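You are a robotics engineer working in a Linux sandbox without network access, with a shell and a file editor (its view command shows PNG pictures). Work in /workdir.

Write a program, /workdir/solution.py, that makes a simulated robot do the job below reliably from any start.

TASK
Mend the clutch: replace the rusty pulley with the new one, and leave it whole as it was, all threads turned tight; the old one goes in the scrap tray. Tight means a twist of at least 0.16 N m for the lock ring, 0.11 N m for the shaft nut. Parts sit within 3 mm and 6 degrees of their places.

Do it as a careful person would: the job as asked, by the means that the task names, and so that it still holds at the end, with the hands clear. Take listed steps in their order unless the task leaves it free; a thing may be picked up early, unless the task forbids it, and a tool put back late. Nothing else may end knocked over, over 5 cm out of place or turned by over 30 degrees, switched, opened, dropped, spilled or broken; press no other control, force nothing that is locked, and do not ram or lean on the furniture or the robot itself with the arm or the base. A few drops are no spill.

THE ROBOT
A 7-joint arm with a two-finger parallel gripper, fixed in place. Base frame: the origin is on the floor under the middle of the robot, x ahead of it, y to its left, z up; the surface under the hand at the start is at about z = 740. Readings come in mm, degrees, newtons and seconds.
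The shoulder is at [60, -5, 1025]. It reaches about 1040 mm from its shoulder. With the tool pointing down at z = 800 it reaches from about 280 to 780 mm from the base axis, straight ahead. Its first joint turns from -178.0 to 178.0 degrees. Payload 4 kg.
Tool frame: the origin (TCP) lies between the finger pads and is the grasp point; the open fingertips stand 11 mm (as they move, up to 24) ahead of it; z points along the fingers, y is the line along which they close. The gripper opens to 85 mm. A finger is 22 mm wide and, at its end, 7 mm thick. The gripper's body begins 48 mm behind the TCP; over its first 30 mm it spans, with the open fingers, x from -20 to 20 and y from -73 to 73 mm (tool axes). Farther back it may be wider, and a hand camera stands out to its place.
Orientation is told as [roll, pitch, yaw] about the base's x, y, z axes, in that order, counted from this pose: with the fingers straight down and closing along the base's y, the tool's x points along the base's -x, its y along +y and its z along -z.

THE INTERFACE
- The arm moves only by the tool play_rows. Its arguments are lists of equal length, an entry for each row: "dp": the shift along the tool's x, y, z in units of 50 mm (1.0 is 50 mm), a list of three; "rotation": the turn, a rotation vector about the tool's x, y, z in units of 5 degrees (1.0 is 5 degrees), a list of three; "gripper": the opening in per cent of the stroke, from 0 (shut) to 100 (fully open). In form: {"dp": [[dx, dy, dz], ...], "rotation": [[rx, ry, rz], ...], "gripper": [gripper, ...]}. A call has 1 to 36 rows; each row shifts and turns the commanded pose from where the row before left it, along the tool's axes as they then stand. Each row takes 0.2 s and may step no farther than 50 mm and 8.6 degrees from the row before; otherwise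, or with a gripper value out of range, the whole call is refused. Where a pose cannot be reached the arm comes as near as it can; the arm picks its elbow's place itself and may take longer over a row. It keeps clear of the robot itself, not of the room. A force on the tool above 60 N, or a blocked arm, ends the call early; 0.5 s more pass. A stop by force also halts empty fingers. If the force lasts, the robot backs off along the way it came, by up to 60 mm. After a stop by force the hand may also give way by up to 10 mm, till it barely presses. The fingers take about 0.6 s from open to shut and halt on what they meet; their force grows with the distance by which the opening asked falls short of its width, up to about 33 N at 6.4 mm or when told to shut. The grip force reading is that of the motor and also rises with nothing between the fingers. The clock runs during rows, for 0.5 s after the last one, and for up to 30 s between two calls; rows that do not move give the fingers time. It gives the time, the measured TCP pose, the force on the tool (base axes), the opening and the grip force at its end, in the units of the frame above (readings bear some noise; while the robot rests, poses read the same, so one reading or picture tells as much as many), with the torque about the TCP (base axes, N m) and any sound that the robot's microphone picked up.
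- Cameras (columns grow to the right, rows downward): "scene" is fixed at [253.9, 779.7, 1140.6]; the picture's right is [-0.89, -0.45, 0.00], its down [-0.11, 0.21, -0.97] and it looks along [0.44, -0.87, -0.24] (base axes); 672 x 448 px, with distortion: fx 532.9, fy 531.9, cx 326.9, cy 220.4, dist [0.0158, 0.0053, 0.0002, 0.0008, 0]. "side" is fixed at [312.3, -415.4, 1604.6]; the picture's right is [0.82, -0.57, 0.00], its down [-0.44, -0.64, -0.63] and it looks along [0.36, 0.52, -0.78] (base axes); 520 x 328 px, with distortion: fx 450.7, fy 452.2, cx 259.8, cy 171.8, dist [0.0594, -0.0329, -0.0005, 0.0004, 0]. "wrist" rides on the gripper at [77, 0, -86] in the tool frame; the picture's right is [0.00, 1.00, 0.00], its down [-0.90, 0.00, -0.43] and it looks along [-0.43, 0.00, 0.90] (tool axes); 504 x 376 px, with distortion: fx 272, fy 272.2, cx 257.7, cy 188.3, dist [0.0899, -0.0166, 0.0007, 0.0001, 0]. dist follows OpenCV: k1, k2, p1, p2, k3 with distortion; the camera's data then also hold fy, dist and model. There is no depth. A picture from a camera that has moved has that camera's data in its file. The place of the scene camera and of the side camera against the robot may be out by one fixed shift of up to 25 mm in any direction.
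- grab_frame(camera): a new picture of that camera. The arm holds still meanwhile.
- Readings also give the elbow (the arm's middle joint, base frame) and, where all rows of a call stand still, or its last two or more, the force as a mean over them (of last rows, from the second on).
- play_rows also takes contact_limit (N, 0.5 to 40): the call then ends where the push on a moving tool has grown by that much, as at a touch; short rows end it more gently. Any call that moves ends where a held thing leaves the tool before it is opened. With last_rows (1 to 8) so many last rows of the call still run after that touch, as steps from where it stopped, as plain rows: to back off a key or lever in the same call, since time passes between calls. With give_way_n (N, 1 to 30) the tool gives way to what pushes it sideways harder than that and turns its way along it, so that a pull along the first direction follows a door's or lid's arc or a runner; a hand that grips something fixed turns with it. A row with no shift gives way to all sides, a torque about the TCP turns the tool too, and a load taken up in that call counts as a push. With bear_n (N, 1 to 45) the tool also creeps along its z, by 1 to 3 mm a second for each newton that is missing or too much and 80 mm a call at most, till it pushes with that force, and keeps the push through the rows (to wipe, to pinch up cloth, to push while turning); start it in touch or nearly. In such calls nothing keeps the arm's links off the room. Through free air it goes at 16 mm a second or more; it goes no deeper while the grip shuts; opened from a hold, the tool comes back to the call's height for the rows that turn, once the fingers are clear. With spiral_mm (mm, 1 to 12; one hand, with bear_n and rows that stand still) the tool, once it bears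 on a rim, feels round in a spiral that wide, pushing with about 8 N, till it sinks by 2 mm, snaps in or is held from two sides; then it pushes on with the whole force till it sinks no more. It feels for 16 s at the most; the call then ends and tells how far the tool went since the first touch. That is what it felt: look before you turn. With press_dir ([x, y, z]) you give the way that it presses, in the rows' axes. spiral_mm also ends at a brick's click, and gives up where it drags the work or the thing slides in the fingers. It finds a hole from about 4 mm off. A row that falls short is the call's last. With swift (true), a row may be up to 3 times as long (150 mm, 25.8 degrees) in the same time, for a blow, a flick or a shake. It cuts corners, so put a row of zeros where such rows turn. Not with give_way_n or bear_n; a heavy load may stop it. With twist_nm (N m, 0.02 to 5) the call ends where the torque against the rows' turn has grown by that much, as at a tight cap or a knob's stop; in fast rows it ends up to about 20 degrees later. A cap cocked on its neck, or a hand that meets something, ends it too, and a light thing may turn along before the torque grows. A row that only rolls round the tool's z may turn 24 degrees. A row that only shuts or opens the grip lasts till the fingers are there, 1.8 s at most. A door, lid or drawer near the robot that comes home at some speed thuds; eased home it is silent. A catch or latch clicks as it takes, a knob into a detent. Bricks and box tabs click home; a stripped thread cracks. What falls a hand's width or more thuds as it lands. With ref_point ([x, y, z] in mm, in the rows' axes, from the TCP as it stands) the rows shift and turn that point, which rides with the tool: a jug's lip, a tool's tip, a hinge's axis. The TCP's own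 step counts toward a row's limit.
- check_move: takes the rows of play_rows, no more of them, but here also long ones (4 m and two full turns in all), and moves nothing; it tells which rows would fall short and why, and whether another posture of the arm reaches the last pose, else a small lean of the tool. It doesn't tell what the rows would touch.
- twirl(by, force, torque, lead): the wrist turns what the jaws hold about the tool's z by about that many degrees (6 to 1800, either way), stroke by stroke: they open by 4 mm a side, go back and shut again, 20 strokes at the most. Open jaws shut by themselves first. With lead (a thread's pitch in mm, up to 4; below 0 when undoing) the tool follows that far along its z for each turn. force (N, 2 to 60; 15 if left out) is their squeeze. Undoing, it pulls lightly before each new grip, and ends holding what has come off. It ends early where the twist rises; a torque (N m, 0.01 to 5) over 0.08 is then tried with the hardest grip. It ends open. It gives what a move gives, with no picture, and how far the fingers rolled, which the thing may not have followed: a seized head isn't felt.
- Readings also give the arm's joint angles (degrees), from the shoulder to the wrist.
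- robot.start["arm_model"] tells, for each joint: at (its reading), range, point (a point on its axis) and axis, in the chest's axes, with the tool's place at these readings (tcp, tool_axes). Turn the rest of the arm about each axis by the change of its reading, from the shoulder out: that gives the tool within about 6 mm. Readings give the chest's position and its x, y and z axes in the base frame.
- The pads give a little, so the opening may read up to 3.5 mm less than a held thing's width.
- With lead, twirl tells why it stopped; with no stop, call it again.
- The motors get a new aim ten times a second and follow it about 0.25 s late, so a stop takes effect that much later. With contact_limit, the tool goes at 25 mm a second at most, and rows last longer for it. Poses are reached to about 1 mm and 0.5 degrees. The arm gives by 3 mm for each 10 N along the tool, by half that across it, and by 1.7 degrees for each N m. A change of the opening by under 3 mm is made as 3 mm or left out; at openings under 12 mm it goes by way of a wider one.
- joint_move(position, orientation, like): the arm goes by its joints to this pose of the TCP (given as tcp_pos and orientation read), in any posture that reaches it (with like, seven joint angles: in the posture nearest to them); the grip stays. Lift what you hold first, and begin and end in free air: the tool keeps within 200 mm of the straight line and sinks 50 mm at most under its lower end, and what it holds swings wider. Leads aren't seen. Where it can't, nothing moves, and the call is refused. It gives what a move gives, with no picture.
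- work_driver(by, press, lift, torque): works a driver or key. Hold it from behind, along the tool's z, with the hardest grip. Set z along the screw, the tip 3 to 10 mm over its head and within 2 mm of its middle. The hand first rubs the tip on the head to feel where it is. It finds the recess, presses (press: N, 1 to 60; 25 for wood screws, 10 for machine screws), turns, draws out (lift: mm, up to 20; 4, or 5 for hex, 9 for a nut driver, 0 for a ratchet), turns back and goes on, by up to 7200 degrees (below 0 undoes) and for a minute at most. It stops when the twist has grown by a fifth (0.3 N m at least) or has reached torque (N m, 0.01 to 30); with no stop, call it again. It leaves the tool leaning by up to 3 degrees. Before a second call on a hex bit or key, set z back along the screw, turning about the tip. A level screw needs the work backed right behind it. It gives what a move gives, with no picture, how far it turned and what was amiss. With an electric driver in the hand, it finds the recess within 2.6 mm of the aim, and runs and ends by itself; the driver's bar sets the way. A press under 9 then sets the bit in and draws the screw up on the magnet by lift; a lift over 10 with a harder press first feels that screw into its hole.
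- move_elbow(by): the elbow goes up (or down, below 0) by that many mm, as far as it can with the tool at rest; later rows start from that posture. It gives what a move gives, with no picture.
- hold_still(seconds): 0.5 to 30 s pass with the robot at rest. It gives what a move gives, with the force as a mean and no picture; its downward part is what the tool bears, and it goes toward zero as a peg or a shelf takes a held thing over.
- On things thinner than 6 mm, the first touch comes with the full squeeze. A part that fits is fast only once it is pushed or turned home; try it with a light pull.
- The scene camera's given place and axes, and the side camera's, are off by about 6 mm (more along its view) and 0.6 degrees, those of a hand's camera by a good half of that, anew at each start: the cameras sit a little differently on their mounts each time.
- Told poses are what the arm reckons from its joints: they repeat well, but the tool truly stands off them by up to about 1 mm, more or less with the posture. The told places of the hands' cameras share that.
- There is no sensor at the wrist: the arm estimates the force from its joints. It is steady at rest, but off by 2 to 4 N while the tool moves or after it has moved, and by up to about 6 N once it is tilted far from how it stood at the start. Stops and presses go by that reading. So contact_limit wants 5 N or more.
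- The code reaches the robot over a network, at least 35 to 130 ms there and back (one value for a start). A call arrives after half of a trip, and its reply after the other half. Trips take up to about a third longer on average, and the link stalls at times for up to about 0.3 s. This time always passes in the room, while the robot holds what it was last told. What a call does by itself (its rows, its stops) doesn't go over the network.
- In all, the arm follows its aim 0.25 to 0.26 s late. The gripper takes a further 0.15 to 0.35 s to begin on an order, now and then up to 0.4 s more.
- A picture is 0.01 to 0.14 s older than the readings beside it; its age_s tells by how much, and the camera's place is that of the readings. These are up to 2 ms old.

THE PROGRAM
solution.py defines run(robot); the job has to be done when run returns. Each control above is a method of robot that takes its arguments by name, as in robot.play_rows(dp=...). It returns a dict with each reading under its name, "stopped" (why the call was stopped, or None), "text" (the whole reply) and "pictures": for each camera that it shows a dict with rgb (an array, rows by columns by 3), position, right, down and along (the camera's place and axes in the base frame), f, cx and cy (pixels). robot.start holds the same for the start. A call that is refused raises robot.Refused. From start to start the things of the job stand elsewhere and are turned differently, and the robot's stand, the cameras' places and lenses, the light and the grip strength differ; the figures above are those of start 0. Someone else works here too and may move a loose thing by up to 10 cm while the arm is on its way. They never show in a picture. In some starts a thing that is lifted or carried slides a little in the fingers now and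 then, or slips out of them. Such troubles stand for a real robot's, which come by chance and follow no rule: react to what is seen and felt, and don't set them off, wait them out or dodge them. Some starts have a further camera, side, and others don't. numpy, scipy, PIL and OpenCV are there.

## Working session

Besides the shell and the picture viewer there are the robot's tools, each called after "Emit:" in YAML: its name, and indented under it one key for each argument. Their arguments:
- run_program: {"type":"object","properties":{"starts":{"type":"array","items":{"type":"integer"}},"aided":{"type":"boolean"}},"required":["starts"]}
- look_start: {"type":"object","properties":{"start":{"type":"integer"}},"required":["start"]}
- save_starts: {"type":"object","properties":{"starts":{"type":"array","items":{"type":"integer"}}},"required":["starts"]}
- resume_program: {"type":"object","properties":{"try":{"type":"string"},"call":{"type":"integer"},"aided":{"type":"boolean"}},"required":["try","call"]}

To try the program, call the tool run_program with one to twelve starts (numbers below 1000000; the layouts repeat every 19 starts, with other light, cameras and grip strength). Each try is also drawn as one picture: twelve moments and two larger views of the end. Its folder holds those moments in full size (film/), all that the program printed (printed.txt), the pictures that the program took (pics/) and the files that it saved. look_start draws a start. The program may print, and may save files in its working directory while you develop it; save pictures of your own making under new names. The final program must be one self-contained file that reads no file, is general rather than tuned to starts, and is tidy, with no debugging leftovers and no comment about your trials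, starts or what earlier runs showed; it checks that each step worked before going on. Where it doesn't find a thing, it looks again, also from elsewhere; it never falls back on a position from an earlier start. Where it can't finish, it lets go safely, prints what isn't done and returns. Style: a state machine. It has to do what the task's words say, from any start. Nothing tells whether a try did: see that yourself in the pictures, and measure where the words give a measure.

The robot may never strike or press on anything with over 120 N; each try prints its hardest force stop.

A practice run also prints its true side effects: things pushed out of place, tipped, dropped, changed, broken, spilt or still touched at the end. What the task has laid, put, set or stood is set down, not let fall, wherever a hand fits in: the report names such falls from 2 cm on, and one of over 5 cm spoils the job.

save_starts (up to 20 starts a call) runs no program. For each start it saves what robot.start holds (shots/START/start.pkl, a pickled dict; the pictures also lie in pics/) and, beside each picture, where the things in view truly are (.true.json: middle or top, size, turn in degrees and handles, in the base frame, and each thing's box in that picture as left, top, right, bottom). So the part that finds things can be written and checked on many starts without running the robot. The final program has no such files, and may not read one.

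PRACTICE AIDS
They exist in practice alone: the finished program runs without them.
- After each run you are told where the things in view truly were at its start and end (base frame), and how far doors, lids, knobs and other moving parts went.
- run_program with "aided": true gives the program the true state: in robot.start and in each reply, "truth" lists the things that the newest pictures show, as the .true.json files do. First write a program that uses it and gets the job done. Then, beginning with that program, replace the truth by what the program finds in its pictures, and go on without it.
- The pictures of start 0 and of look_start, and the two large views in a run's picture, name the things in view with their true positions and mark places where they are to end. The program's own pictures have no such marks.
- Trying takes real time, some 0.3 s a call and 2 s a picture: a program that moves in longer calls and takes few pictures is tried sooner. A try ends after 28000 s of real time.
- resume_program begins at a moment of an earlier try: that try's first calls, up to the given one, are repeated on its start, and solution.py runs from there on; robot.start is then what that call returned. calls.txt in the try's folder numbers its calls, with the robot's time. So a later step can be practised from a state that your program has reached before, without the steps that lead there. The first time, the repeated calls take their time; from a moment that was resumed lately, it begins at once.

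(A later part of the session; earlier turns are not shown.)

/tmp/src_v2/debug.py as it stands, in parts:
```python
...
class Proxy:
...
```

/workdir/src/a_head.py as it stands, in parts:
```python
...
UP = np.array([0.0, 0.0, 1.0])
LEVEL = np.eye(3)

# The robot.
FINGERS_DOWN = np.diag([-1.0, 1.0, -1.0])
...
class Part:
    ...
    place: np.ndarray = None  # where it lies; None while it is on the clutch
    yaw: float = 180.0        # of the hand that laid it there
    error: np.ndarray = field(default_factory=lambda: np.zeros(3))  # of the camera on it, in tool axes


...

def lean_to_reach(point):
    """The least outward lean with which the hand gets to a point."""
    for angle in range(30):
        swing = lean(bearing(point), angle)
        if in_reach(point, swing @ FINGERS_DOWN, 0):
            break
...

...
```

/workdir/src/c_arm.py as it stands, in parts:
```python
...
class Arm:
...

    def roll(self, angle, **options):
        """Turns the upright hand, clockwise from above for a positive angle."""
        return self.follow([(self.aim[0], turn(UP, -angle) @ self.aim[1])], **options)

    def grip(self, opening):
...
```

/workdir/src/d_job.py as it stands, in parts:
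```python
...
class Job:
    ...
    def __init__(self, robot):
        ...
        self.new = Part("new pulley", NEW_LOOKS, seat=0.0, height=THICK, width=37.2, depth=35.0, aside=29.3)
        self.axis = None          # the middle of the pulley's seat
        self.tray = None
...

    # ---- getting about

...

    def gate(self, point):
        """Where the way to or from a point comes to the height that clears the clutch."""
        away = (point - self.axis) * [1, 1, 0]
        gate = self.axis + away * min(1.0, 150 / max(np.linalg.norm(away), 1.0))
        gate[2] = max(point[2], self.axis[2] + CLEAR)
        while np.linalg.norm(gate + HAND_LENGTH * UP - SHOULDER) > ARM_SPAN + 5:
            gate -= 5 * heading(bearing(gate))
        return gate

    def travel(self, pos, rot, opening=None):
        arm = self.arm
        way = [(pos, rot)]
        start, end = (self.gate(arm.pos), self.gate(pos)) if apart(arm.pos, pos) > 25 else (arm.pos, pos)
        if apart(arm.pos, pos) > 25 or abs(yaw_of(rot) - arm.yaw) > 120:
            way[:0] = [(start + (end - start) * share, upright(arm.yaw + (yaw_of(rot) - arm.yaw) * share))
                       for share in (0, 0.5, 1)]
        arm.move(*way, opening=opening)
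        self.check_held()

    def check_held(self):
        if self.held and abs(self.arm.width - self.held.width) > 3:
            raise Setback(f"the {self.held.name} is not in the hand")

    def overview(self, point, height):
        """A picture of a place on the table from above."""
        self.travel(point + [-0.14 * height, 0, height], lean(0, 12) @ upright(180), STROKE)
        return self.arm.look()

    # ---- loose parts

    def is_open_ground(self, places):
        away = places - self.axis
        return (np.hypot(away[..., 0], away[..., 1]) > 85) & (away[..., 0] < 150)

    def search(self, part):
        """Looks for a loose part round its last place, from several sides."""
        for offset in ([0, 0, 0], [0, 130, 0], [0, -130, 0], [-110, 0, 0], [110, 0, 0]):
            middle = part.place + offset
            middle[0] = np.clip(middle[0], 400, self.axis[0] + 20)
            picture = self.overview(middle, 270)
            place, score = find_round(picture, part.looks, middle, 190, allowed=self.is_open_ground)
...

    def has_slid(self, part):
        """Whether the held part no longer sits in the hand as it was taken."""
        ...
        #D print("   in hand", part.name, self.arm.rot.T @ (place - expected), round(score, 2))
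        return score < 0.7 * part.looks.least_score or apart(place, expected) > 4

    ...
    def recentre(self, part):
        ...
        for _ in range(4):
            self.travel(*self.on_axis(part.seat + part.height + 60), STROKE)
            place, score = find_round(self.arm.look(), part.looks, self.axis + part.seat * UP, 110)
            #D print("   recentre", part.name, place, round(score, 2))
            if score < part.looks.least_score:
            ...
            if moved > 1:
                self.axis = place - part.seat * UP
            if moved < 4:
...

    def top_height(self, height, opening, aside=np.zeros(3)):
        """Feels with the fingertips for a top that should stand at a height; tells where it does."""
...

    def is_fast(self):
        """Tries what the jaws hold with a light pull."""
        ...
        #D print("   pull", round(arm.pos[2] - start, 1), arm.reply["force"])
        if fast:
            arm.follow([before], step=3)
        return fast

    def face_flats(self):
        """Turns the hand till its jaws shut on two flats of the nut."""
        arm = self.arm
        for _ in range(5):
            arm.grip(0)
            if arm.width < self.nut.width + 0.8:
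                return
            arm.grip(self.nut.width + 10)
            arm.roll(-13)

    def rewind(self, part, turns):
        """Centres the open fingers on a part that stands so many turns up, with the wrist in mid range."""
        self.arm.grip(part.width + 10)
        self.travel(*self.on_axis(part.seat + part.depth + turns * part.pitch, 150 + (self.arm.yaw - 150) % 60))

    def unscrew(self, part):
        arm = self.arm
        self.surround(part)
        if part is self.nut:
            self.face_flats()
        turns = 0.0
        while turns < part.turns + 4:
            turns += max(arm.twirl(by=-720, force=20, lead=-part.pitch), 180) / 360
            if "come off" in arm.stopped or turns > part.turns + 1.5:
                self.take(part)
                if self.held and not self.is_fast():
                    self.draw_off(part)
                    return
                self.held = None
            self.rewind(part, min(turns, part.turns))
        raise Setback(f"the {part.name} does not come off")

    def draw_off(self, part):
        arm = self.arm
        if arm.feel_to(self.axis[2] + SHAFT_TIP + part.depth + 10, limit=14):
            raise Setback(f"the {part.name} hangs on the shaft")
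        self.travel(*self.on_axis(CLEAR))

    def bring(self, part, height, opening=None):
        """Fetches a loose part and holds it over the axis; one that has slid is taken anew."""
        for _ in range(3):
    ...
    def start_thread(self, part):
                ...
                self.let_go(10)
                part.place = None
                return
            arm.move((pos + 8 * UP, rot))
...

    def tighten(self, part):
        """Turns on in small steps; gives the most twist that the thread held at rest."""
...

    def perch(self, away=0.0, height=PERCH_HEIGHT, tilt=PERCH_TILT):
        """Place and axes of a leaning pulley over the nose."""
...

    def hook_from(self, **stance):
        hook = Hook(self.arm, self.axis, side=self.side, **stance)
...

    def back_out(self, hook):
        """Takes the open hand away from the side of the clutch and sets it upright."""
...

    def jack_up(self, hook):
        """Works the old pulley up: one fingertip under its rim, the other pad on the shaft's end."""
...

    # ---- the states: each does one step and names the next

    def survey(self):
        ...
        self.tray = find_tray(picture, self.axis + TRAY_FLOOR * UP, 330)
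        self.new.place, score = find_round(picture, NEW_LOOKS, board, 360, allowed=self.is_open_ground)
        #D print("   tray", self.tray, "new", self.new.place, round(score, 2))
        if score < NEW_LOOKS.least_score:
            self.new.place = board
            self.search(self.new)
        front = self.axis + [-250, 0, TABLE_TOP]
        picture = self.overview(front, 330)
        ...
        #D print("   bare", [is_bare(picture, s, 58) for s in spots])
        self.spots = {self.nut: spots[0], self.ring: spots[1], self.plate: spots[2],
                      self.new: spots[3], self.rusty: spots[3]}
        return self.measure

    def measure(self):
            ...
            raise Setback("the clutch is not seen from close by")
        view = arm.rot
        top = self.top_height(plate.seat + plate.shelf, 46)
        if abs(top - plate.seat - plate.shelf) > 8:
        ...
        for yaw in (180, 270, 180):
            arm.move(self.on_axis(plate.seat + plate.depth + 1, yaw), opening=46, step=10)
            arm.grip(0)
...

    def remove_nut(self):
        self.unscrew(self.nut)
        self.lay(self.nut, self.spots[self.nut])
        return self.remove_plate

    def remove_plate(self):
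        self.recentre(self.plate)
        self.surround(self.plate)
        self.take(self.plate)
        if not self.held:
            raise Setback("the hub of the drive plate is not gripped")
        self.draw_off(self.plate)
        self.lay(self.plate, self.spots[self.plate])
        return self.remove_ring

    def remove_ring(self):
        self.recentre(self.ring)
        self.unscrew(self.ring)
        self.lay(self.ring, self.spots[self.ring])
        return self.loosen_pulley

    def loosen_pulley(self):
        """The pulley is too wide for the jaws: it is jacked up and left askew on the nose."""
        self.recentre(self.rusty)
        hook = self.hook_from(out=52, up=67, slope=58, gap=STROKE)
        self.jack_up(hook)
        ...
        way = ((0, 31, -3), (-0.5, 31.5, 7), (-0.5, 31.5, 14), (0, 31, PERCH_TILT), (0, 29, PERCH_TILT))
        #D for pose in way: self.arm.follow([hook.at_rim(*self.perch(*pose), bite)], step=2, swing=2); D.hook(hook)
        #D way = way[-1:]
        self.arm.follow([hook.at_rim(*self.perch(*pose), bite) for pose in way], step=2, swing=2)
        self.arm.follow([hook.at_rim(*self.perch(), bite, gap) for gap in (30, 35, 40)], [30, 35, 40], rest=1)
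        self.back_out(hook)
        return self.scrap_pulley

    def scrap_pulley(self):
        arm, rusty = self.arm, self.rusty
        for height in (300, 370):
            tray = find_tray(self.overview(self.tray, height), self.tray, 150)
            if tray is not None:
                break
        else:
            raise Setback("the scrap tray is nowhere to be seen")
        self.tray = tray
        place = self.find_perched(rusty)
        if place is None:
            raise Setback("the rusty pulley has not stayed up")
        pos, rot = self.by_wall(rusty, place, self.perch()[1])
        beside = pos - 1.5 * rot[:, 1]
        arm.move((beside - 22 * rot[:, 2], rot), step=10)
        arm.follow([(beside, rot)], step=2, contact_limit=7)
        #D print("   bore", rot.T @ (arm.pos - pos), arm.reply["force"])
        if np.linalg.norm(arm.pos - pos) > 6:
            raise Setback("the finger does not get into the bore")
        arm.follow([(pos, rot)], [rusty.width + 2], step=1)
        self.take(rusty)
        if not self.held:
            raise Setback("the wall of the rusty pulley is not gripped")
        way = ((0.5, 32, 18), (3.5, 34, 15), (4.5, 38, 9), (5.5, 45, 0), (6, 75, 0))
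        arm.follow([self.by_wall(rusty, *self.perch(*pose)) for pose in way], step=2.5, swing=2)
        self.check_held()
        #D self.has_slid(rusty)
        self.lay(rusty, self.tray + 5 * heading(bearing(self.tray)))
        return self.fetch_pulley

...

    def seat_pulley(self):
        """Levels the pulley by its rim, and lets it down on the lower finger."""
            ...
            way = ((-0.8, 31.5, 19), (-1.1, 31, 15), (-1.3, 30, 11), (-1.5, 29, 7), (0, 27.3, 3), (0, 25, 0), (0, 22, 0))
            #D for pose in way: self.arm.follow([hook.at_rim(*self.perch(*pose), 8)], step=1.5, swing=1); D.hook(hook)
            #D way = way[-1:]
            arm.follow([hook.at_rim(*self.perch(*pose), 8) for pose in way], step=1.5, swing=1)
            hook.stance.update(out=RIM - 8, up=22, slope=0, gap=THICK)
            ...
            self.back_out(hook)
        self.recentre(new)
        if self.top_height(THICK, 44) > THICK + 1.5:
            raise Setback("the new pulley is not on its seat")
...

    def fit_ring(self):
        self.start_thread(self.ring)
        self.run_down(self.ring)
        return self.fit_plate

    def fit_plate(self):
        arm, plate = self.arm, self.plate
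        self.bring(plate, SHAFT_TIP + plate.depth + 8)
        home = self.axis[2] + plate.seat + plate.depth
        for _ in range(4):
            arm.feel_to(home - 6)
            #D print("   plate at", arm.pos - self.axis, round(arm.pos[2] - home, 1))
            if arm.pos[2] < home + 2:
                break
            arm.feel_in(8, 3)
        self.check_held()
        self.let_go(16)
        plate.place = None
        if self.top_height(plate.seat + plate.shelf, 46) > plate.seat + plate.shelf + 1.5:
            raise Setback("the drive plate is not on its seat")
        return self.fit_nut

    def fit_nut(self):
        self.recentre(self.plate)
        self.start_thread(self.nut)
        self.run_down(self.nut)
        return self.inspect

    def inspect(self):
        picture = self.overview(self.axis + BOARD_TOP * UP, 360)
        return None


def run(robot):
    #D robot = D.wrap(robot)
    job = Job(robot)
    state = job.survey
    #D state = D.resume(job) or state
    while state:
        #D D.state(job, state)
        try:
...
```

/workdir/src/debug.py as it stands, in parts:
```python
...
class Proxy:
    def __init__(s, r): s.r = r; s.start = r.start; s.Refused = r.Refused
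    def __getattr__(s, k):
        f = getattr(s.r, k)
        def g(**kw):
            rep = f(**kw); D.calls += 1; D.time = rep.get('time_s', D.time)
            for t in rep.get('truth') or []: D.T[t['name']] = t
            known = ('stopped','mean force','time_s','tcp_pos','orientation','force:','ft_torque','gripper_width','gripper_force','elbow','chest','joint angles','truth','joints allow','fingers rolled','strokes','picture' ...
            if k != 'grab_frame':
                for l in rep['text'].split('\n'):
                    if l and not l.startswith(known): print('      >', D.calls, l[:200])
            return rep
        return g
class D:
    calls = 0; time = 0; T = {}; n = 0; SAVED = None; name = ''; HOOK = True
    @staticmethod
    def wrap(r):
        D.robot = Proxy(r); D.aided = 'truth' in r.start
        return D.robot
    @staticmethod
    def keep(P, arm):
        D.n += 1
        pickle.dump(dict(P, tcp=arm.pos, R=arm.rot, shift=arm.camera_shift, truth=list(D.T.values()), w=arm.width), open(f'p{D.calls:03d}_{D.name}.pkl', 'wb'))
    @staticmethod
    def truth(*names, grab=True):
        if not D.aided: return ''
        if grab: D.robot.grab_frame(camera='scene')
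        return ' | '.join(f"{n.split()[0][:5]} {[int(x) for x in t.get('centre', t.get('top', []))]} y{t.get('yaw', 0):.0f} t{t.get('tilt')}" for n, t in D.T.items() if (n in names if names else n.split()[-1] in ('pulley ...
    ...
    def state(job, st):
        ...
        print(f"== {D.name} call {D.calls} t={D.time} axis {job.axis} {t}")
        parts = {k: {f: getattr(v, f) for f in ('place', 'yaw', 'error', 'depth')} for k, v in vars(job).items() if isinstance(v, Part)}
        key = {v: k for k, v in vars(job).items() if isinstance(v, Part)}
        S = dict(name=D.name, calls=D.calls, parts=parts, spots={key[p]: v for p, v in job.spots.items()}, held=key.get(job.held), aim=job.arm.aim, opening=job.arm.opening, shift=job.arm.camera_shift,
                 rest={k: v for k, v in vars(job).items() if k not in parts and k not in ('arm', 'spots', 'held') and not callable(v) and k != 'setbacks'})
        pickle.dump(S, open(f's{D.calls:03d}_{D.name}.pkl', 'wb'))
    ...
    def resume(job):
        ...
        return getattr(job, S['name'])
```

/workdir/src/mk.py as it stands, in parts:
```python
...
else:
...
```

View /tmp/v.png

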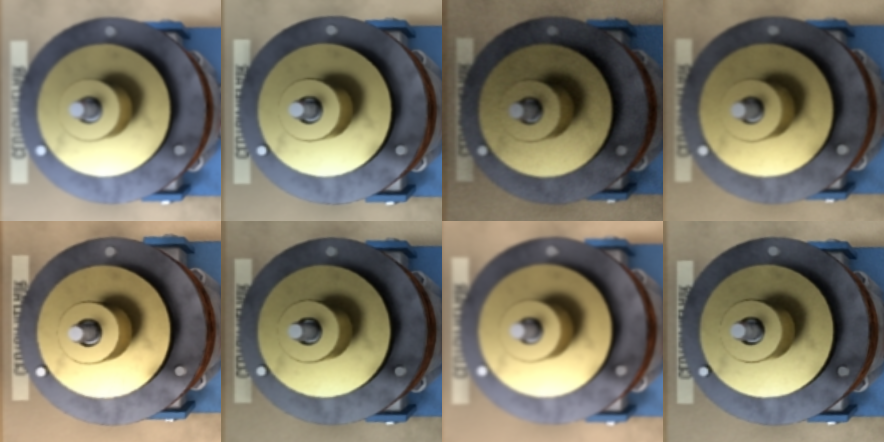

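```bash
cd /workdir; python3 - <<'EOF'
s=open('src/d_job.py').read()
def between(a,b): return s[s.index(a):s.index(b)]
def rep(a,b,new):
    global s
    old=between(a,b); s=s.replace(old,new)

rep('        self.axis = None ','    # ---- getting about','''        self.pulley = self.rusty  # the one that is on the clutch
        self.held = None
        self.axis = None          # the middle of the pulley's seat
        self.tray = None
        self.rivets = None        # how the drive plate stood at first
        self.spots = {}           # where the parts wait
        self.spare_spots = []
        self.stages = {           # the states from which work starts anew after a setback
            self.survey: (None, "finding the clutch"),
            self.remove_nut: (self.nut, "taking off the shaft nut"),
            self.remove_plate: (self.plate, "taking off the drive plate"),
            self.remove_ring: (self.ring, "taking off the lock ring"),
            self.loosen_pulley: (self.rusty, "putting the rusty pulley in the scrap tray"),
            self.fetch_pulley: (self.new, "fitting the new pulley"),
            self.fit_ring: (self.ring, "screwing the lock ring tight"),
            self.fit_plate: (self.plate, "fitting the drive plate"),
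            self.fit_nut: (self.nut, "screwing the shaft nut tight"),
            self.inspect: (self.rusty, "the last check"),
        }
        self.stage = self.survey

''')

rep('    def gate(self','    def has_slid','''    def gate(self, point):
        """Where the way to or from a point comes to the height that clears the clutch."""
        away = (point - self.axis) * [1, 1, 0]
        gate = self.axis + away * min(1.0, 150 / max(np.linalg.norm(away), 1.0))
        gate[2] = max(point[2], self.axis[2] + (SHAFT_TIP + self.held.depth + 15 if self.held else CLEAR))
        return drawn_in(gate, FINGERS_DOWN)[0]

    def travel(self, pos, rot, opening=None):
        arm = self.arm
        way = [(pos, rot)]
        spin = wrist_yaw(yaw_of(rot), pos) - arm.yaw
        over = apart(arm.pos, pos) > 25 or abs(spin) > 20 and apart(pos, self.axis) > 40
        if over or abs(spin) > 120:
            start, end = (self.gate(arm.pos), self.gate(pos)) if over else (arm.pos, pos)
            way[:0] = [(start + (end - start) * share, upright(arm.yaw + spin * share)) for share in (0, 0.5, 1)]
        arm.move(*way, opening=opening)
        self.check_held()

    def holds(self, part):
        return abs(self.arm.width - part.width) < 3

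    def check_held(self):
        if self.held and not self.holds(self.held):
            raise Setback(f"the {self.held.name} has left the hand")

    def overview(self, point, height):
        """A picture of a place on the table from above."""
        self.travel(*drawn_in(point + [-0.14 * height, 0, height], lean(0, 12) @ upright(180)), STROKE)
        return self.arm.look()

    # ---- loose parts

    def find_loose(self, picture, part, near, within):
        """Like find_round, but only where a part can lie: off the compressor and before the leaflet."""
        def allowed(places):
            away = places - self.axis
            return (np.hypot(away[..., 0], away[..., 1]) > RIM - 3 + part.radius) & (away[..., 0] < 150)

        return find_round(picture, part.looks, near, within, allowed=allowed)

    def grip_pose(self, part, place, frame=LEVEL):
        """The pose of the hand that holds a part; it leans outward where the arm is too short."""
        plain, ahead, shift = frame @ upright(part.yaw), tip_ahead(part.width), 11 * sin(part.skew)
        rot = plain @ turn([0, 1, 0], -part.skew)
        pos = place - plain @ [shift, part.aside, part.depth - ahead + shift] - ahead * rot[:, 2]
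        foot = place - plain @ [0, part.aside + part.width / 2, 0]
        swing = lean_to_reach(pos + HOVER * UP, rot)
        return foot + swing @ (pos - foot), swing @ rot

    def choose_grip(self, part, place, yaw, frame=LEVEL, skews=(0, 12, 25)):
        """Settles on a yaw and a skew that keep the hand off the compressor and the wrist off its stop."""
        for skew, change in itertools.product(skews, (0, 180, 60, -60, 120, -120, 30, -30, 150, -150)):
            part.yaw, part.skew = yaw + change, skew
            pos, rot = self.grip_pose(part, place, frame)
            x, y, z = (pos + HAND_OUTLINE @ rot.T - self.axis).T
            if 12 < (part.yaw - bearing(pos)) % 360 < 348 and np.all((np.hypot(x, y) > RIM + 10) | (z > 42)):
                return pos, rot
        raise Setback(f"the hand has no room at the {part.name}")

    def see(self, part, within):
        """Where the camera, from close by, puts a loose part; None if it is not there."""
        place, score = self.find_loose(self.arm.look(), part, part.place, within)
        #D print("   see", part.name, place, round(score, 2))
        return place if score > part.looks.least_score else None

    def hover(self, part, change):
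        """Comes over a loose part and follows it till it lies still."""
        for _ in range(8):
            pos, rot = self.choose_grip(part, part.place, part.plain_yaw(part.place) + change)
            self.travel(pos + HOVER * UP, rot, part.width + 16)
            place = self.see(part, 45)
            if place is None:
                raise Setback(f"the {part.name} is not where it was")
            place -= (rot @ part.error) * [1, 1, 0]
            moved, part.place = apart(place, part.place), place
            if moved < 2.5:
                return
        raise Setback(f"the {part.name} is not found lying still")

    def pick(self, part):
        """Lands the open fingertips beside a loose part to learn its height, then grips and lifts it."""
        arm = self.arm
        for change in (0, 0, 0, 60, -60):
            self.hover(part, change)
            pos, rot = self.grip_pose(part, part.place)
            toe = (rot @ [11, -arm.width / 2, tip_ahead(arm.width)])[2]
            landing = part.place[2] + part.shelf - toe
            arm.move((np.array([pos[0], pos[1], landing + part.height - part.shelf + 5]), rot), step=10)
            arm.feel_to(landing - 14)
            error = arm.pos[2] - landing
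            #D print("   landing error", round(error, 1))
            if TABLE_TOP - 4 < part.place[2] + error - self.axis[2] < TRAY_FLOOR + 7:
                part.place = part.place + error * UP
            if abs(error) < 3:
                arm.move((pos + error * UP, rot), step=5)
                self.take(part)
                arm.shift(15 * UP, step=4)
                arm.shift((HOVER - 15) * UP, step=10)
                self.check_held()
                return
            arm.move((pos + HOVER * UP, rot))
        raise Setback(f"the fingers do not get round the {part.name}")

    def take(self, part):
        self.arm.grip(0)
        #D print("   take", part.name, self.arm.pos, self.arm.width, self.arm.reply["gripper_force"])
        if not self.holds(part):
            raise Setback(f"the {part.name} is not gripped")
        self.held = part
        #D D.taken(self)

    def let_go(self, by=12):
        #D D.armed = None
        self.arm.grip(self.held.width + by)
        self.held.skew, self.held = 0.0, None

    def lay(self, part, place):
        """Sets the held part down, and sees where it lies."""
        arm = self.arm
        pos, rot = self.choose_grip(part, place, part.plain_yaw(place), skews=[part.skew])
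        self.travel(pos + HOVER * UP, rot)
        arm.move((pos + 14 * UP, rot), step=10)
        landed = arm.feel_to(pos[2] - 10)
        self.check_held()
        #D print("   lay error", round(arm.pos[2] - pos[2], 1))
        if not landed or arm.pos[2] > pos[2] + 13:
            self.spare_spots.append(self.spots[part])
            self.spots[part] = self.spare_spots.pop(0)
            raise Setback(f"the {part.name} finds no footing")
        part.place = place + (arm.pos - pos) * [1, 1, 0]
        self.let_go()
        arm.move((pos + HOVER * UP, rot), step=10)
        seen = self.see(part, 20)
        if seen is None:
            raise Setback(f"the {part.name} does not lie where it was laid")
        if apart(seen, part.place) < 2.5:
            part.error = rot.T @ (seen - part.place)
        else:
            part.place = seen

    def park(self, part):
        """Sees to it that a part which is off the clutch lies on its spot."""
        if not self.held and apart(part.place, self.spots[part]) > 30:
            self.pick(part)
        if self.held:
            self.lay(part, self.spots[part])

''')
s=s.replace("or apart(place, expected) > 4","or apart(place, expected) > 3.5")

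rep('    def top_height','    def is_fast','''    def top_height(self, height, opening, yaw=180.0):
        """Feels with the fingertips for a top that should stand at a height; tells where it does."""
        arm = self.arm
        pos, rot = self.on_axis(height + tip_ahead(opening), yaw)
        self.travel(pos + 45 * UP, rot, opening)
        arm.move((pos + 12 * UP, rot), step=10)
        arm.feel_to(pos[2] - 16)
        found = arm.pos[2] - tip_ahead(opening) - self.axis[2]
        arm.shift(20 * UP, step=10)
        #D print("   top", height, round(found, 1))
        return found

    def surround(self, part):
        """Brings the open fingers to either side of a part on the clutch."""
        pos, rot = self.on_axis(part.grip_height)
        self.travel(pos + 32 * UP, rot, part.width + 16)
        self.arm.move((pos + 14 * UP, rot), step=10)
        if self.arm.feel_to(pos[2]) and self.arm.pos[2] > pos[2] + 2.5:
            raise Setback(f"the fingers do not get round the {part.name}")
        if part is self.nut:
            self.face_flats()

''')
s=s.replace('''        if fast:
            arm.follow([before], step=3)
        return fast
''','''        if fast:
            arm.follow([before], step=3)
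        self.check_held()
        return fast
''')

rep('    def face_flats','    def tighten','''    def face_flats(self):
        """Turns the hand till its open jaws face two flats of the nut."""
        arm = self.arm
        for _ in range(5):
            arm.grip(0)
            faced = arm.width < self.nut.width + 0.8
            arm.grip(self.nut.width + 10)
            if faced:
                return
            arm.roll(-13)

    def rewind(self, part):
        """Centres the open fingers on a part on its thread, with room for the wrist to turn."""
        self.arm.grip(part.width + 10)
        self.travel(*self.on_axis(part.grip_height, bearing(self.axis) + 80 + (self.arm.yaw - bearing(self.axis) - 80) % 60))

    def unscrew(self, part):
        """Twirls a part up its thread, and does the last turn stroke by stroke, trying it with a pull."""
        arm = self.arm
        self.surround(part)
        while part.undone < part.turns - 1.4 and "come off" not in arm.stopped:
            by = 360 * min(2, round(part.turns - 1 - part.undone + 0.2))
            part.undone += max(arm.twirl(by=-by, force=20, lead=-part.pitch), 180) / 360
            if "come off" not in arm.stopped:
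                self.rewind(part)
        for _ in range(round(2 * part.turns) + 2):
            come_off = "come off" in arm.stopped
            self.take(part)
            if not come_off:
                arm.roll(-200, rise=0.55 * part.pitch)
                part.undone = min(part.undone + 0.55, part.turns)
            if not self.is_fast():
                self.draw_off(part)
                return
            self.let_go(10)
            self.rewind(part)
        raise Setback(f"the {part.name} does not come off")

    def draw_off(self, part):
        met = self.arm.feel_to(self.axis[2] + SHAFT_TIP + part.depth + 10, limit=14)
        self.check_held()
        if met:
            raise Setback(f"the {part.name} hangs on the shaft")

    def bring(self, part, pos, rot):
        """Fetches a loose part and holds it at a pose; one that sits askew in the fingers is taken anew."""
        for _ in range(4):
            self.pick(part)
            if not part.skew:
                self.travel(pos, rot)
                if not self.has_slid(part):
                    return
            self.lay(part, self.spots[part])
        raise Setback(f"the {part.name} keeps sliding in the fingers")

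    def start_thread(self, part):
        arm = self.arm
        self.bring(part, *self.on_axis(SHAFT_TIP + part.depth + 14))
        part.undone = part.turns
        pos, rot = self.on_axis(part.grip_height)
        arm.move((pos + 10 * UP, rot), step=8)
        for attempt in range(3):
            arm.feel_to(pos[2] - 8)
            self.check_held()
            #D print("   thread met", arm.pos - pos)
            if attempt or arm.pos[2] > pos[2] + 2.5:
                arm.feel_in(6, 3)
            arm.shift(-3 * UP, step=1.5)
            arm.roll(120)
            if self.is_fast():
                self.let_go(10)
                part.place, part.undone = None, part.turns - 0.33
                return
            arm.move((pos + 8 * UP, rot))
        raise Setback(f"the {part.name} does not take its thread")

    def run_down(self, part):
        """Turns a started part down to its seat and tightens it."""
        arm = self.arm
        for _ in range(3):
            self.surround(part)
            for _ in range(5):
                turned = arm.twirl(by=720, force=20, lead=part.pitch, torque=1.3 * part.tight)
                seated, part.undone = "twist" in arm.stopped, max(part.undone - turned / 360, 0)
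                self.rewind(part)
                if seated:
                    break
            twist = self.tighten(part)
            arm.move(self.on_axis(part.seat + part.depth + 30), opening=part.width + 10, step=10)
            top = part.seat + part.height
            gap = self.top_height(top, max(part.width - 12, 10.4)) - top
            if twist >= 1.4 * part.tight and abs(gap) < 1.5:
                print(f"The {part.name} is down and holds a twist of {twist:.2f} N m.")
                return
            if not -1.5 < gap < part.turns * part.pitch + 1.5:
                break
            part.undone = max(gap, 0) / part.pitch
        raise Setback(f"the {part.name} does not get tight")

''')

rep('    def perch(self','    def hook_from','''    def perch(self, away=0.0, height=PERCH_HEIGHT, tilt=PERCH_TILT, turned=0.0):
        """Place and axes of a leaning pulley over the nose."""
        side = self.low_side + turned
        return self.axis + away * heading(side) + height * UP, lean(side, -tilt)

    def by_wall(self, part, place, frame, turned=0.0):
        """The pose of the hand that holds a pulley by its low wall, one finger in its bore."""
        rot = frame @ upright(self.low_side + turned + 90)
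        return place - rot @ [0, part.aside, part.depth], rot

    def find_perched(self, part):
        """Where the pulley is if it rests askew on the nose, else None."""
        place, frame = self.perch()
        pos, rot = self.by_wall(part, place, frame)
        self.travel(pos - 50 * rot[:, 2], rot, part.width + 7)
        picture = self.arm.look()
        found, score = find_round(picture, part.looks, place, 6, frame)
        _, seated = find_round(picture, part.looks, self.axis, 6)
        #D print("   perched", part.name, frame.T @ (found - place), round(score, 2), round(seated, 2))
        return found if score > max(part.looks.least_score, seated) else None

    def unperch(self, part, place, tilt=PERCH_TILT, turned=0.0):
        """Takes a leaning pulley by its wall and threads it off the shaft."""
        arm = self.arm
        pos, rot = self.by_wall(part, place, self.perch(tilt=tilt, turned=turned)[1], turned)
        beside = pos - 1.5 * rot[:, 1]
        self.travel(beside - 50 * rot[:, 2], rot, part.width + 7)
        arm.move((beside - 22 * rot[:, 2], rot), step=10)
        arm.follow([(beside, rot)], step=2, contact_limit=7)
        #D print("   bore", rot.T @ (arm.pos - pos), arm.reply["force"])
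        if np.linalg.norm(arm.pos - pos) > 6:
            raise Setback("the finger does not get into the bore")
        arm.follow([(pos, rot)], [part.width + 2], step=1)
        self.take(part)
        way = ((0.5, 32, 18), (3.5, 34, 15), (4.5, 38, 9), (5.5, 45, 0), (6, 75, 0))
        if not arm.follow([self.by_wall(part, *self.perch(*pose, turned), turned) for pose in way], step=2.5, swing=2):
            raise Setback(f"the {part.name} does not come off the shaft")
        self.check_held()

    def look_at_tray(self):
        """Finds the tray anew, and tells whether the rusty pulley lies in it."""
        for height in (300, 370):
            picture = self.overview(self.tray, height)
            tray = find_tray(picture, self.tray, 150)
            if tray is not None:
                self.tray = tray
                place, score = find_round(picture, RUSTY_LOOKS, tray, 45)
                #D print("   in tray", tray, place - tray, round(score, 2))
                return score > RUSTY_LOOKS.least_score and apart(place, tray) < 27
        raise Setback("the scrap tray is nowhere to be seen")

    def scrap(self):
        """Sees to it that the rusty pulley, held or loose, gets into the tray."""
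        for _ in range(4):
            if self.held:
                self.lay(self.rusty, self.tray + 5 * heading(bearing(self.tray)))
            if self.look_at_tray():
                return
            self.pick(self.rusty)
        raise Setback("the rusty pulley does not get into the tray")

''')

rep('    def back_out','    def jack_up','''    def back_out(self):
        """Takes the open hand away from the side of the clutch and sets it upright."""
        self.arm.shift(-25 * self.arm.rot[:, 2], step=5)
        self.arm.move(Hook(self.arm, self.axis).pose(70, CLEAR - 20, 55, self.side, self.arm.opening),
                      (self.axis - 70 * heading(self.side) + (CLEAR + 10) * UP, upright(self.side + 90)), step=12)

''')
s=s.replace("self.back_out(hook)","self.back_out()")

s=s.replace('''    # ---- the states: each does one step and names the next
''','''    # ---- parts that have gone astray

    def free_hand(self):
        """Puts down what the hand still holds and takes it clear; tells whether a part was laid on its spot."""
        arm, part = self.arm, self.held
        if part and self.holds(part):
            place = arm.pos + arm.rot @ [0, part.aside, part.depth]
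            if apart(place, self.axis) > 15 or place[2] > self.axis[2] + SHAFT_TIP:
                self.lay(part, self.spots[part])
                return True
            arm.feel_to(self.axis[2] + part.seat + part.depth - 3)
            place = None
        if part:
            part.place, part.skew, self.held = arm.pos, 0.0, None
        #D D.armed = None
        arm.grip(min(arm.width + 10, STROKE))
        if arm.rot[2, 2] > -cos(28) and arm.pos[2] > self.axis[2] - 20:
            self.back_out()
        elif arm.pos[2] < self.axis[2] + CLEAR - 10:
            arm.shift(-35 * arm.rot[:, 2], step=7)
            arm.move((self.gate(arm.pos), upright(arm.yaw)))
        return False

    def sightings(self, part, near):
        """Boxes in which a part may lie on the table, as seen from several sides in turn."""
        for offset in ([0, 0], [-110, 0], [0, 130], [0, -130], [110, 0], [-110, 200], [-110, -200]):
            x, y = near[:2] + offset
            middle = np.array([np.clip(x, 400, self.axis[0] + 20), y, self.axis[2] + BOARD_TOP])
            place, score = self.find_loose(self.overview(middle, 280), part, middle, 190)
            #D print("   sighting", part.name, place, round(score, 2))
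            if score > 0.6 * part.looks.least_score:
                yield place + 5 * UP, (15, 15, 20)

    def close_ups(self, point):
        """Pictures of a place from three sides."""
        height = 90 if apart(point, self.axis) > 200 else self.axis[2] + CLEAR - point[2]
        swing = lean_to_reach(point + height * UP)
        poses = [(point + swing @ UP * height, swing @ upright(bearing(point) + yaw)) for yaw in (300, 180, 60)]
        self.travel(*poses[0], STROKE)
        pictures = [self.arm.look()]
        for pose in poses[1:]:
            self.arm.move(pose)
            pictures.append(self.arm.look())
        return pictures

    def locate(self, part, near):
        """The place, low side and tilt of a part that was last near a point."""
        boxes = [[(self.axis + (part.seat + 15) * UP, (50, 50, 40))], self.sightings(part, near)]
        for middle, within in itertools.chain(*(boxes if apart(near, self.axis) < 90 else boxes[::-1])):
            place, low_side, tilt, score = find_pose(self.close_ups(middle), part.looks, middle, within)
            #D print("   pose", part.name, place, round(low_side), round(tilt), round(score, 2), D.truth(part.name))
            if score > part.looks.least_score + 0.1:
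                return place, low_side, tilt
        raise Setback(f"the {part.name} is nowhere to be seen")

    def salvage(self, part, place, low_side, tilt):
        """Takes a part as it has come to rest; one that is fast on its thread is left there."""
        arm = self.arm
        off_axis, frame = apart(place, self.axis), lean(low_side, -tilt)
        if part.aside and off_axis < 20:
            self.unperch(part, place, tilt, (low_side - self.low_side + 180) % 360 - 180)
            return
        pos, rot = self.choose_grip(part, place, low_side + 90 if part.aside else bearing(place, self.axis) + 180, frame)
        self.travel(pos - HOVER * rot[:, 2], rot, part.width + 14)
        arm.move((pos - 18 * rot[:, 2], rot), step=10)
        arm.follow([(pos, rot)], step=2, contact_limit=7)
        self.take(part)
        if off_axis > 14:
            arm.shift(20 * UP, step=4)
        elif part.pitch and self.is_fast():
            self.let_go(10)
            part.place = None
            part.undone = np.clip((place[2] - self.axis[2] - part.seat) / part.pitch, 0, part.turns)
        else:
            arm.follow([self.grip_pose(part, place + 8 * UP, frame),
                        self.grip_pose(part, np.array([*self.axis[:2], place[2] + 13]))], step=2, swing=2)
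            self.draw_off(part)

    # ---- the states: each does one step and names the next
''')

s=s.replace('''        self.new.place, score = find_round(picture, NEW_LOOKS, board, 360, allowed=self.is_open_ground)
''','''        self.new.place, score = self.find_loose(picture, self.new, board, 360)
''')
s=s.replace('''            self.new.place = board
            self.search(self.new)
''','''            self.new.place = self.locate(self.new, board + [0, 150, 0])[0]
        if self.tray is None:
            raise Setback("the scrap tray is nowhere to be seen")
''')
s=s.replace('''        self.spots = {self.nut: spots[0], self.ring: spots[1], self.plate: spots[2],
                      self.new: spots[3], self.rusty: spots[3]}
''','''        self.spots = dict(zip((self.nut, self.ring, self.plate, self.new, self.rusty), spots))
        self.spare_spots = [board + [-110, y, 0] for y in (-180, 180)]
''')
s=s.replace('''        view = arm.rot
''','''        view, self.rivets = arm.rot, rivet_angle(picture, seen)
''')

rep('    def remove_nut','    def loosen_pulley','''    def remove_nut(self):
        if self.nut.place is None:
            self.unscrew(self.nut)
        self.park(self.nut)
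        return self.remove_plate

    def remove_plate(self):
        if self.plate.place is None:
            self.recentre(self.plate)
            self.surround(self.plate)
            self.take(self.plate)
            self.draw_off(self.plate)
        self.park(self.plate)
        return self.remove_ring

    def remove_ring(self):
        if self.ring.place is None:
            self.recentre(self.ring)
            self.unscrew(self.ring)
        self.park(self.ring)
        return self.loosen_pulley

''')
s=s.replace('''        self.recentre(self.rusty)
        hook =''','''        if self.rusty.place is not None:
            return self.scrap_pulley
        self.recentre(self.rusty)
        hook =''')

rep('    def scrap_pulley','    def seat_pulley','''    def scrap_pulley(self):
        if self.rusty.place is None:
            self.look_at_tray()
            place = self.find_perched(self.rusty)
            if place is None:
                raise Setback("the rusty pulley has not stayed up")
            self.unperch(self.rusty, place)
            #D self.has_slid(self.rusty)
        self.scrap()
        self.pulley = self.new
        return self.fetch_pulley

    def fetch_pulley(self):
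        """Threads the new pulley over the shaft, and leaves it askew on the nose."""
        arm, new = self.arm, self.new
        if new.place is not None:
            #D self.travel(*self.on_axis(CLEAR), STROKE); arm.look()
            self.bring(new, *self.by_wall(new, *self.perch(6, 80, 0)))
            way = ((5.5, 44, 0), (4.5, 37, 10), (3.5, 33, 16), (0, 30, PERCH_TILT), (0, 27, PERCH_TILT))
            if not arm.follow([self.by_wall(new, *self.perch(*pose)) for pose in way], step=2, swing=2, rest=1):
                raise Setback("the new pulley does not get onto the nose")
            #D print("   perch lag", arm.pos - arm.aim[0], arm.reply["force"])
            self.check_held()
            self.let_go(6)
            new.place = None
            arm.shift(-35 * arm.rot[:, 2], step=5)
        return self.seat_pulley

''')
s=s.replace('''        #D for pose in way: self.arm.follow([hook.at_rim(*self.perch(*pose), bite)], step=2, swing=2); D.hook(hook)
        #D way = way[-1:]
''','').replace('''            #D for pose in way: self.arm.follow([hook.at_rim(*self.perch(*pose), 8)], step=1.5, swing=1); D.hook(hook)
            #D way = way[-1:]
''','')
s=s.replace('''        self.recentre(new)
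        if self.top_height(THICK, 44) > THICK + 1.5:''','''        if not self.recentre(new) or abs(self.top_height(THICK, 44) - THICK) > 1.5:''')

s=s[:s.index('    def fit_ring')]+'''    def fit_ring(self):
        if self.ring.place is not None:
            self.start_thread(self.ring)
        self.run_down(self.ring)
        return self.fit_plate

    def fit_plate(self):
        arm, plate = self.arm, self.plate
        if plate.place is not None:
            self.recentre(self.ring)
            self.bring(plate, *self.on_axis(SHAFT_TIP + plate.depth + 8))
            home = self.axis[2] + plate.grip_height
            for _ in range(4):
                arm.feel_to(home - 6)
                self.check_held()
                #D print("   plate at", arm.pos - self.axis, round(arm.pos[2] - home, 1))
                if arm.pos[2] < home + 2:
                    break
                arm.feel_in(8, 3)
            self.let_go(16)
            plate.place = None
        for _ in range(3):
            if not self.recentre(plate):
                raise Setback("the drive plate is not on the shaft")
            off = (rivet_angle(arm.look(), self.axis + plate.seat * UP) - self.rivets + 60) % 120 - 60
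            #D print("   rivets off", off)
            if abs(off) < 3:
                break
            self.surround(plate)
            self.take(plate)
            arm.roll(off, swing=4)
            self.let_go(16)
        shelf = plate.seat + plate.shelf
        if abs(self.top_height(shelf, 46) - shelf) > 1.5:
            raise Setback("the drive plate is not on its seat")
        return self.fit_nut

    def fit_nut(self):
        if self.nut.place is not None:
            self.start_thread(self.nut)
        self.run_down(self.nut)
        return self.inspect

    def inspect(self):
        if not self.recentre(self.plate):
            raise Setback("the clutch is not seen whole")
        self.scrap()
        print("The clutch is mended, and the rusty pulley lies in the scrap tray.")
        return None

    def recover(self):
        """Frees the hand and finds the part at work, so that its stage can start anew."""
        part = self.stages[self.stage][0]
        if self.axis is None or self.free_hand() or part is None:
            return self.stage
        if part.pitch:
            self.recentre(self.plate if part is self.nut else self.pulley)
        place, low_side, tilt = self.locate(part, self.axis if part.place is None else part.place)
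        height = place[2] - self.axis[2]
        part.place, part.error = place, np.zeros(3)
        if part.aside and tilt < 10 and height > -5:
            self.top_height(height + THICK, 70, low_side + 90 + 180 * (sin(low_side + 90 - bearing(place)) < 0))
            part.place = None
        elif part is self.plate and tilt < 5 and abs(height - part.seat) < 3:
            part.place = None
        elif tilt > 10 or height > TRAY_FLOOR + 10:
            self.salvage(part, place, low_side, tilt)
            if self.held:
                self.lay(part, self.spots[part])
        return self.stage

    def give_up(self):
        stages = list(self.stages)
        print("Not done:", "; ".join(self.stages[stage][1] for stage in stages[stages.index(self.stage):]) + ".")
        if self.axis is not None:
            self.free_hand()
        return None


def run(robot):
    #D robot = D.wrap(robot)
    job = Job(robot)
    setbacks = Counter()
    state = job.survey
    #D state = D.resume(job) or state
    while state:
        #D D.state(job, state)
        if state in job.stages:
            job.stage = state
        try:
            state = state()
        except (Setback, robot.Refused) as setback:
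            print(f"Setback: {setback}.")
            setbacks[job.stage] += 1
            if setbacks[job.stage] < MOST_SETBACKS:
                state = job.recover
            else:
                state = job.give_up if setbacks[job.stage] < MOST_SETBACKS + 2 else None
    #D D.state(job, job.give_up)
'''
s=s.replace("            place = None\n        if part:","        if part:")
open('src/d_job.py','w').write(s)

p='src/a_head.py'; s=open(p).read()
s=s.replace('''    yaw: float = 180.0        # of the hand that laid it there
    error: np.ndarray = field(default_factory=lambda: np.zeros(3))  # of the camera on it, in tool axes
''','''    yaw: float = 180.0        # of the hand that takes it or lays it down
    skew: float = 0.0         # of the fingers against its axis, about the line along which they close
    error: np.ndarray = field(default_factory=lambda: np.zeros(3))  # of the camera on it, in tool axes

    @property
    def radius(self):
        return max(radius for radius, _ in self.looks.edges)

    @property
    def grip_height(self):
        """The height of the TCP that holds it on the clutch."""
        return self.seat + self.undone * self.pitch + self.depth

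    def plain_yaw(self, place):
        """A pulley is held by the wall nearest to the robot, anything else with the jaws across."""
        return bearing(place) + 270 if self.aside else 180.0
''')
s=s.replace('''def lean_to_reach(point):
    """The least outward lean with which the hand gets to a point."""''','''def lean_to_reach(point, rot=FINGERS_DOWN):
    """The least outward lean with which the hand gets to a point."""''').replace("swing @ FINGERS_DOWN, 0)","swing @ rot, 0)")
s=s.replace('''LEVEL = np.eye(3)
''','''LEVEL = np.eye(3)
MOST_SETBACKS = 7         # in one stage of the job
''')
open(p,'w').write(s)

p='src/c_arm.py'; s=open(p).read()
s=s.replace('''    def roll(self, angle, **options):
        """Turns the upright hand, clockwise from above for a positive angle."""
        return self.follow([(self.aim[0], turn(UP, -angle) @ self.aim[1])], **options)
''','''    def roll(self, angle, rise=0.0, **options):
        """Turns the upright hand, clockwise from above for a positive angle."""
        pos, rot = self.aim
        return self.follow([(pos + share * rise * UP, turn(UP, -share * angle) @ rot) for share in (0.5, 1)], **options)
''')
open(p,'w').write(s)

p='src/debug.py'; s=open(p).read()
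s=s.replace('''        def g(**kw):
            rep = f(**kw)''','''        def g(**kw):
            if k == 'play_rows' and D.armed is not None:
                kw = dict(kw, gripper=list(kw['gripper']))
                for i, dp in enumerate(kw['dp']):
                    if np.linalg.norm(dp) > 0.01: D.armed[0] -= 1
                    if D.armed[0] < 0:
                        w = min(100, (D.armed[1] + 7) / 0.85); D.armed = None; D.dropping = True
                        kw = {**kw, 'dp': kw['dp'][:i + 2] + [[0, 0, 0]] * 3, 'rotation': kw['rotation'][:i + 2] + [[0, 0, 0]] * 3}
                        n = len(kw['dp']); kw['gripper'] = (kw['gripper'][:max(i - 1, 0)] + [w] * 40)[:n - 1] + [0]
                        for key in ('dp', 'rotation', 'gripper'): kw[key] = kw[key][-36:]
                        break
            rep = f(**kw)
            if D.dropping:
                D.dropping = False; D.calls += 2
                rep = dict(f(dp=[[0, 0, 0]] * 4, rotation=[[0, 0, 0]] * 4, gripper=[0] * 4), stopped='the held thing left the tool (INJECTED)')
                print('   INJECT', rep['tcp_pos'], D.truth(D.part)); D.calls -= 1
            pass''')
s=s.replace("class D:\n","""class D:
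    armed = None; dropping = False; DROP = 0; part = ''; dropped = set(); SEED = 0
    @staticmethod
    def taken(job):
        key = (job.stage.__name__)
        D.armed = None
        if not D.DROP or key in D.dropped and not D.pending == key: return
        rng = np.random.default_rng(int(abs(job.axis[0] * 1e3 + job.arm.pos[1] * 1e5)) + D.SEED + D.calls)
        if key not in D.dropped:
            D.dropped.add(key); D.left = [int(rng.integers(*D.ROWS.get(key, (3, 45)))), job.held.width] if rng.random() < D.DROP and key in D.ROWS else [-1, 0]; D.pending = key
        if D.left[0] >= 0: D.armed = D.left; D.part = job.held.name
    pending = None
    ROWS = dict(remove_nut=(13, 36), remove_plate=(12, 40), remove_ring=(13, 45), loosen_pulley=(3, 40), fetch_pulley=(6, 55), fit_ring=(6, 32), fit_plate=(6, 40), fit_nut=(6, 34))
""")
s=s.replace("('place', 'yaw', 'error', 'depth')} for k, v in vars(job).items() if isinstance(v, Part)}","('place', 'yaw', 'error', 'undone', 'skew')} for k, v in vars(job).items() if isinstance(v, Part) and k not in ('pulley', 'held')}")
s=s.replace("key = {v: k for k, v in vars(job).items() if isinstance(v, Part)}","key = {getattr(job, k): k for k in parts}")
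s=s.replace("held=key.get(job.held),","held=key.get(job.held), pulley=key[job.pulley], stage=job.stage.__name__,")
s=s.replace("('arm', 'spots', 'held')","('arm', 'spots', 'held', 'pulley', 'stages')")
s=s.replace("        job.arm.aim = S['aim']","        job.pulley = getattr(job, S['pulley']); job.stage = getattr(job, S['stage'])\n        job.arm.aim = S['aim']")
s=s.replace("s.Refused = r.Refused","s.Refused = r.Refused")
open(p,'w').write(s)
p='src/mk.py'; s=open(p).read()
s=s.replace("        if a == 'nohook'","        if a.startswith('drop'): src += f\"\\nD.DROP = {a[4:]}\\n\"\n        if a == 'nohook'")
open(p,'w').write(s)
EOF
python3 src/mk.py nohook drop0.6 && python3 -m pyflakes solution.py 2>&1 | head; sed -n '/class Proxy/,/class D/p' src/debug.py
```

```text
python3.13: No module named pyflakes
class Proxy:
    def __init__(s, r): s.r = r; s.start = r.start; s.Refused = r.Refused
    def __getattr__(s, k):
        f = getattr(s.r, k)
        def g(**kw):
            if k == 'play_rows' and D.armed is not None:
                kw = dict(kw, gripper=list(kw['gripper']))
                for i, dp in enumerate(kw['dp']):
                    if np.linalg.norm(dp) > 0.01: D.armed[0] -= 1
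                    if D.armed[0] < 0:
                        w = min(100, (D.armed[1] + 7) / 0.85); D.armed = None; D.dropping = True
                        kw = {**kw, 'dp': kw['dp'][:i + 2] + [[0, 0, 0]] * 3, 'rotation': kw['rotation'][:i + 2] + [[0, 0, 0]] * 3}
                        n = len(kw['dp']); kw['gripper'] = (kw['gripper'][:max(i - 1, 0)] + [w] * 40)[:n - 1] + [0]
                        for key in ('dp', 'rotation', 'gripper'): kw[key] = kw[key][-36:]
                        break
            rep = f(**kw)
            if D.dropping:
                D.dropping = False; D.calls += 2
                rep = dict(f(dp=[[0, 0, 0]] * 4, rotation=[[0, 0, 0]] * 4, gripper=[0] * 4), stopped='the held thing left the tool (INJECTED)')
                print('   INJECT', rep['tcp_pos'], D.truth(D.part)); D.calls -= 1
            pass; D.calls += 1; D.time = rep.get('time_s', D.time)
            for t in rep.get('truth') or []: D.T[t['name']] = t
            known = ('stopped','mean force','time_s','tcp_pos','orientation','force:','ft_torque','gripper_width','gripper_force','elbow','chest','joint angles','truth','joints allow','fingers rolled','strokes','picture','camera')
            if k != 'grab_frame':
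                for l in rep['text'].split('\n'):
                    if l and not l.startswith(known): print('      >', D.calls, l[:200])
            return rep
        return g
class D:
```

```bash
cd /workdir; python3 - <<'EOF'
s=open('src/d_job.py').read()
def r(a,b):
    global s
    assert s.count(a)==1,(a,s.count(a)); s=s.replace(a,b)
r("        self.pulley = self.rusty  # the one that is on the clutch\n","")
r("        self.pulley = self.new\n","")
r("""        if part.pitch:
            self.recentre(self.plate if part is self.nut else self.pulley)
""","")
r("(sin(low_side + 90 - bearing(place)) < 0)","(cos(low_side + 90 - bearing(place)) > 0)")
r("if arm.rot[2, 2] > -cos(28) and arm.pos[2] > self.axis[2] - 20:","if arm.rot[2, 2] > -cos(28) and np.linalg.norm(arm.pos - self.axis) < 110:")
r("""            self.travel(*self.on_axis(part.seat + part.height + 60), STROKE)
            place, score = find_round(self.arm.look(), part.looks, self.axis + part.seat * UP, 110)
""","""            self.travel(*self.on_axis(part.seat + part.height + 60), STROKE)
            place, score = find_round(self.arm.look(), part.looks, self.axis + part.level * UP, 110)
""")
r("self.axis = place - part.seat * UP","self.axis = place - part.level * UP")
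s=s.replace("part.grip_height","part.level + part.depth").replace("plate.grip_height","plate.seat + plate.depth")
r("""            by = 360 * min(2, round(part.turns - 1 - part.undone + 0.2))
            part.undone += max(arm.twirl(by=-by, force=20, lead=-part.pitch), 180) / 360
            if "come off" not in arm.stopped:
                self.rewind(part)
        for _ in range(round(2 * part.turns) + 2):
            come_off = "come off" in arm.stopped
            self.take(part)
            if not come_off:
                arm.roll(-200, rise=0.55 * part.pitch)
                part.undone = min(part.undone + 0.55, part.turns)
            if not self.is_fast():
                self.draw_off(part)
                return
            self.let_go(10)
            self.rewind(part)
""","""            if part.undone:
                self.rewind(part)
            by = 360 * min(2, round(part.turns - 0.8 - part.undone))
            part.undone += max(arm.twirl(by=-by, force=20, lead=-part.pitch), 180) / 360
        for _ in range(round(2 * part.turns) + 2):
            if "come off" in arm.stopped:
                self.take(part)
            else:
                self.rewind(part)
                self.take(part)
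                arm.roll(-200, rise=0.55 * part.pitch)
                part.undone = min(part.undone + 0.55, part.turns)
            if not self.is_fast():
                self.draw_off(part)
                return
            self.let_go(10)
""")
r("""                print(f"The {part.name} is down and holds a twist of {twist:.2f} N m.")
""","""                print(f"The {part.name} is down and holds a twist of {twist:.2f} N m.")
                part.undone = 0.0
""")
r("""            self.let_go(10)
            part.place = None
            part.undone = np.clip""","""            self.let_go(10)
            self.axis, part.place = np.array([*place[:2], self.axis[2]]), None
            part.undone = np.clip""")
r("""        if self.nut.place is None:
            self.unscrew""","""        if self.nut.place is None:
            self.recentre(self.plate)
            self.unscrew""")
r("""        if self.rusty.place is None:
            self.look_at_tray()
            place""","""        self.look_at_tray()
        if self.rusty.place is None:
            place""")
r("""            #D self.has_slid(self.rusty)
""","""            #D self.has_slid(self.rusty)
        else:
            self.pick(self.rusty)
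""")
r("if not self.recentre(new) or abs(self.top_height(THICK, 44) - THICK) > 1.5:","if abs(self.top_height(THICK, 44) - THICK) > 1.5:")
r("""        if self.ring.place is not None:
            self.start_thread""","""        if self.ring.place is not None:
            self.recentre(self.new)
            self.start_thread""")
r("""        if self.nut.place is not None:
            self.start_thread""","""        if self.nut.place is not None:
            self.recentre(self.plate)
            self.start_thread""")
chk="""        shelf = plate.seat + plate.shelf
        if abs(self.top_height(shelf, 46) - shelf) > 1.5:
            raise Setback("the drive plate is not on its seat")
"""
r(chk,"")
r("""        for _ in range(3):
            if not self.recentre(plate):""",chk+"""        for _ in range(3):
            if not self.recentre(plate):""")
open('src/d_job.py','w').write(s)
s=open('src/a_head.py').read()
r('''    def grip_height(self):
        """The height of the TCP that holds it on the clutch."""
        return self.seat + self.undone * self.pitch + self.depth
''','''    def level(self):
        """The height at which it stands on the clutch."""
        return self.seat + self.undone * self.pitch
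''')
open('src/a_head.py','w').write(s)
s=open('src/debug.py').read()
s=s.replace("pulley=key[job.pulley], ","").replace("job.pulley = getattr(job, S['pulley']); ","")
open('src/debug.py','w').write(s)
EOF
python3 src/mk.py nohook drop0.6; python3 - <<'EOF'
# crude undefined-name check
import ast, builtins
src=open('/workdir/solution.py').read(); t=ast.parse(src)
names={n.id for n in ast.walk(t) if isinstance(n,ast.Name) and isinstance(n.ctx,ast.Load)}
defs={n.id for n in ast.walk(t) if isinstance(n,ast.Name) and not isinstance(n.ctx,ast.Load)}|{n.name for n in ast.walk(t) if isinstance(n,(ast.FunctionDef,ast.ClassDef,ast.ExceptHandler))}|{a.arg for a in ast.walk(t) if isinstance(a,ast.arg)}|{(a.asname or a.name) for a in ast.walk(t) if isinstance(a,ast.alias)}|set(dir(builtins))
print(names-defs)
attrs={n.attr for n in ast.walk(t) if isinstance(n,ast.Attribute) and isinstance(n.value,ast.Name) and n.value.id in('self','arm','part','job') and isinstance(n.ctx,ast.Load)}
print(attrs-defs-{n.attr for n in ast.walk(t) if isinstance(n,ast.Attribute) and not isinstance(n.ctx,ast.Load)})
EOF
```

```text
set()
set()
```

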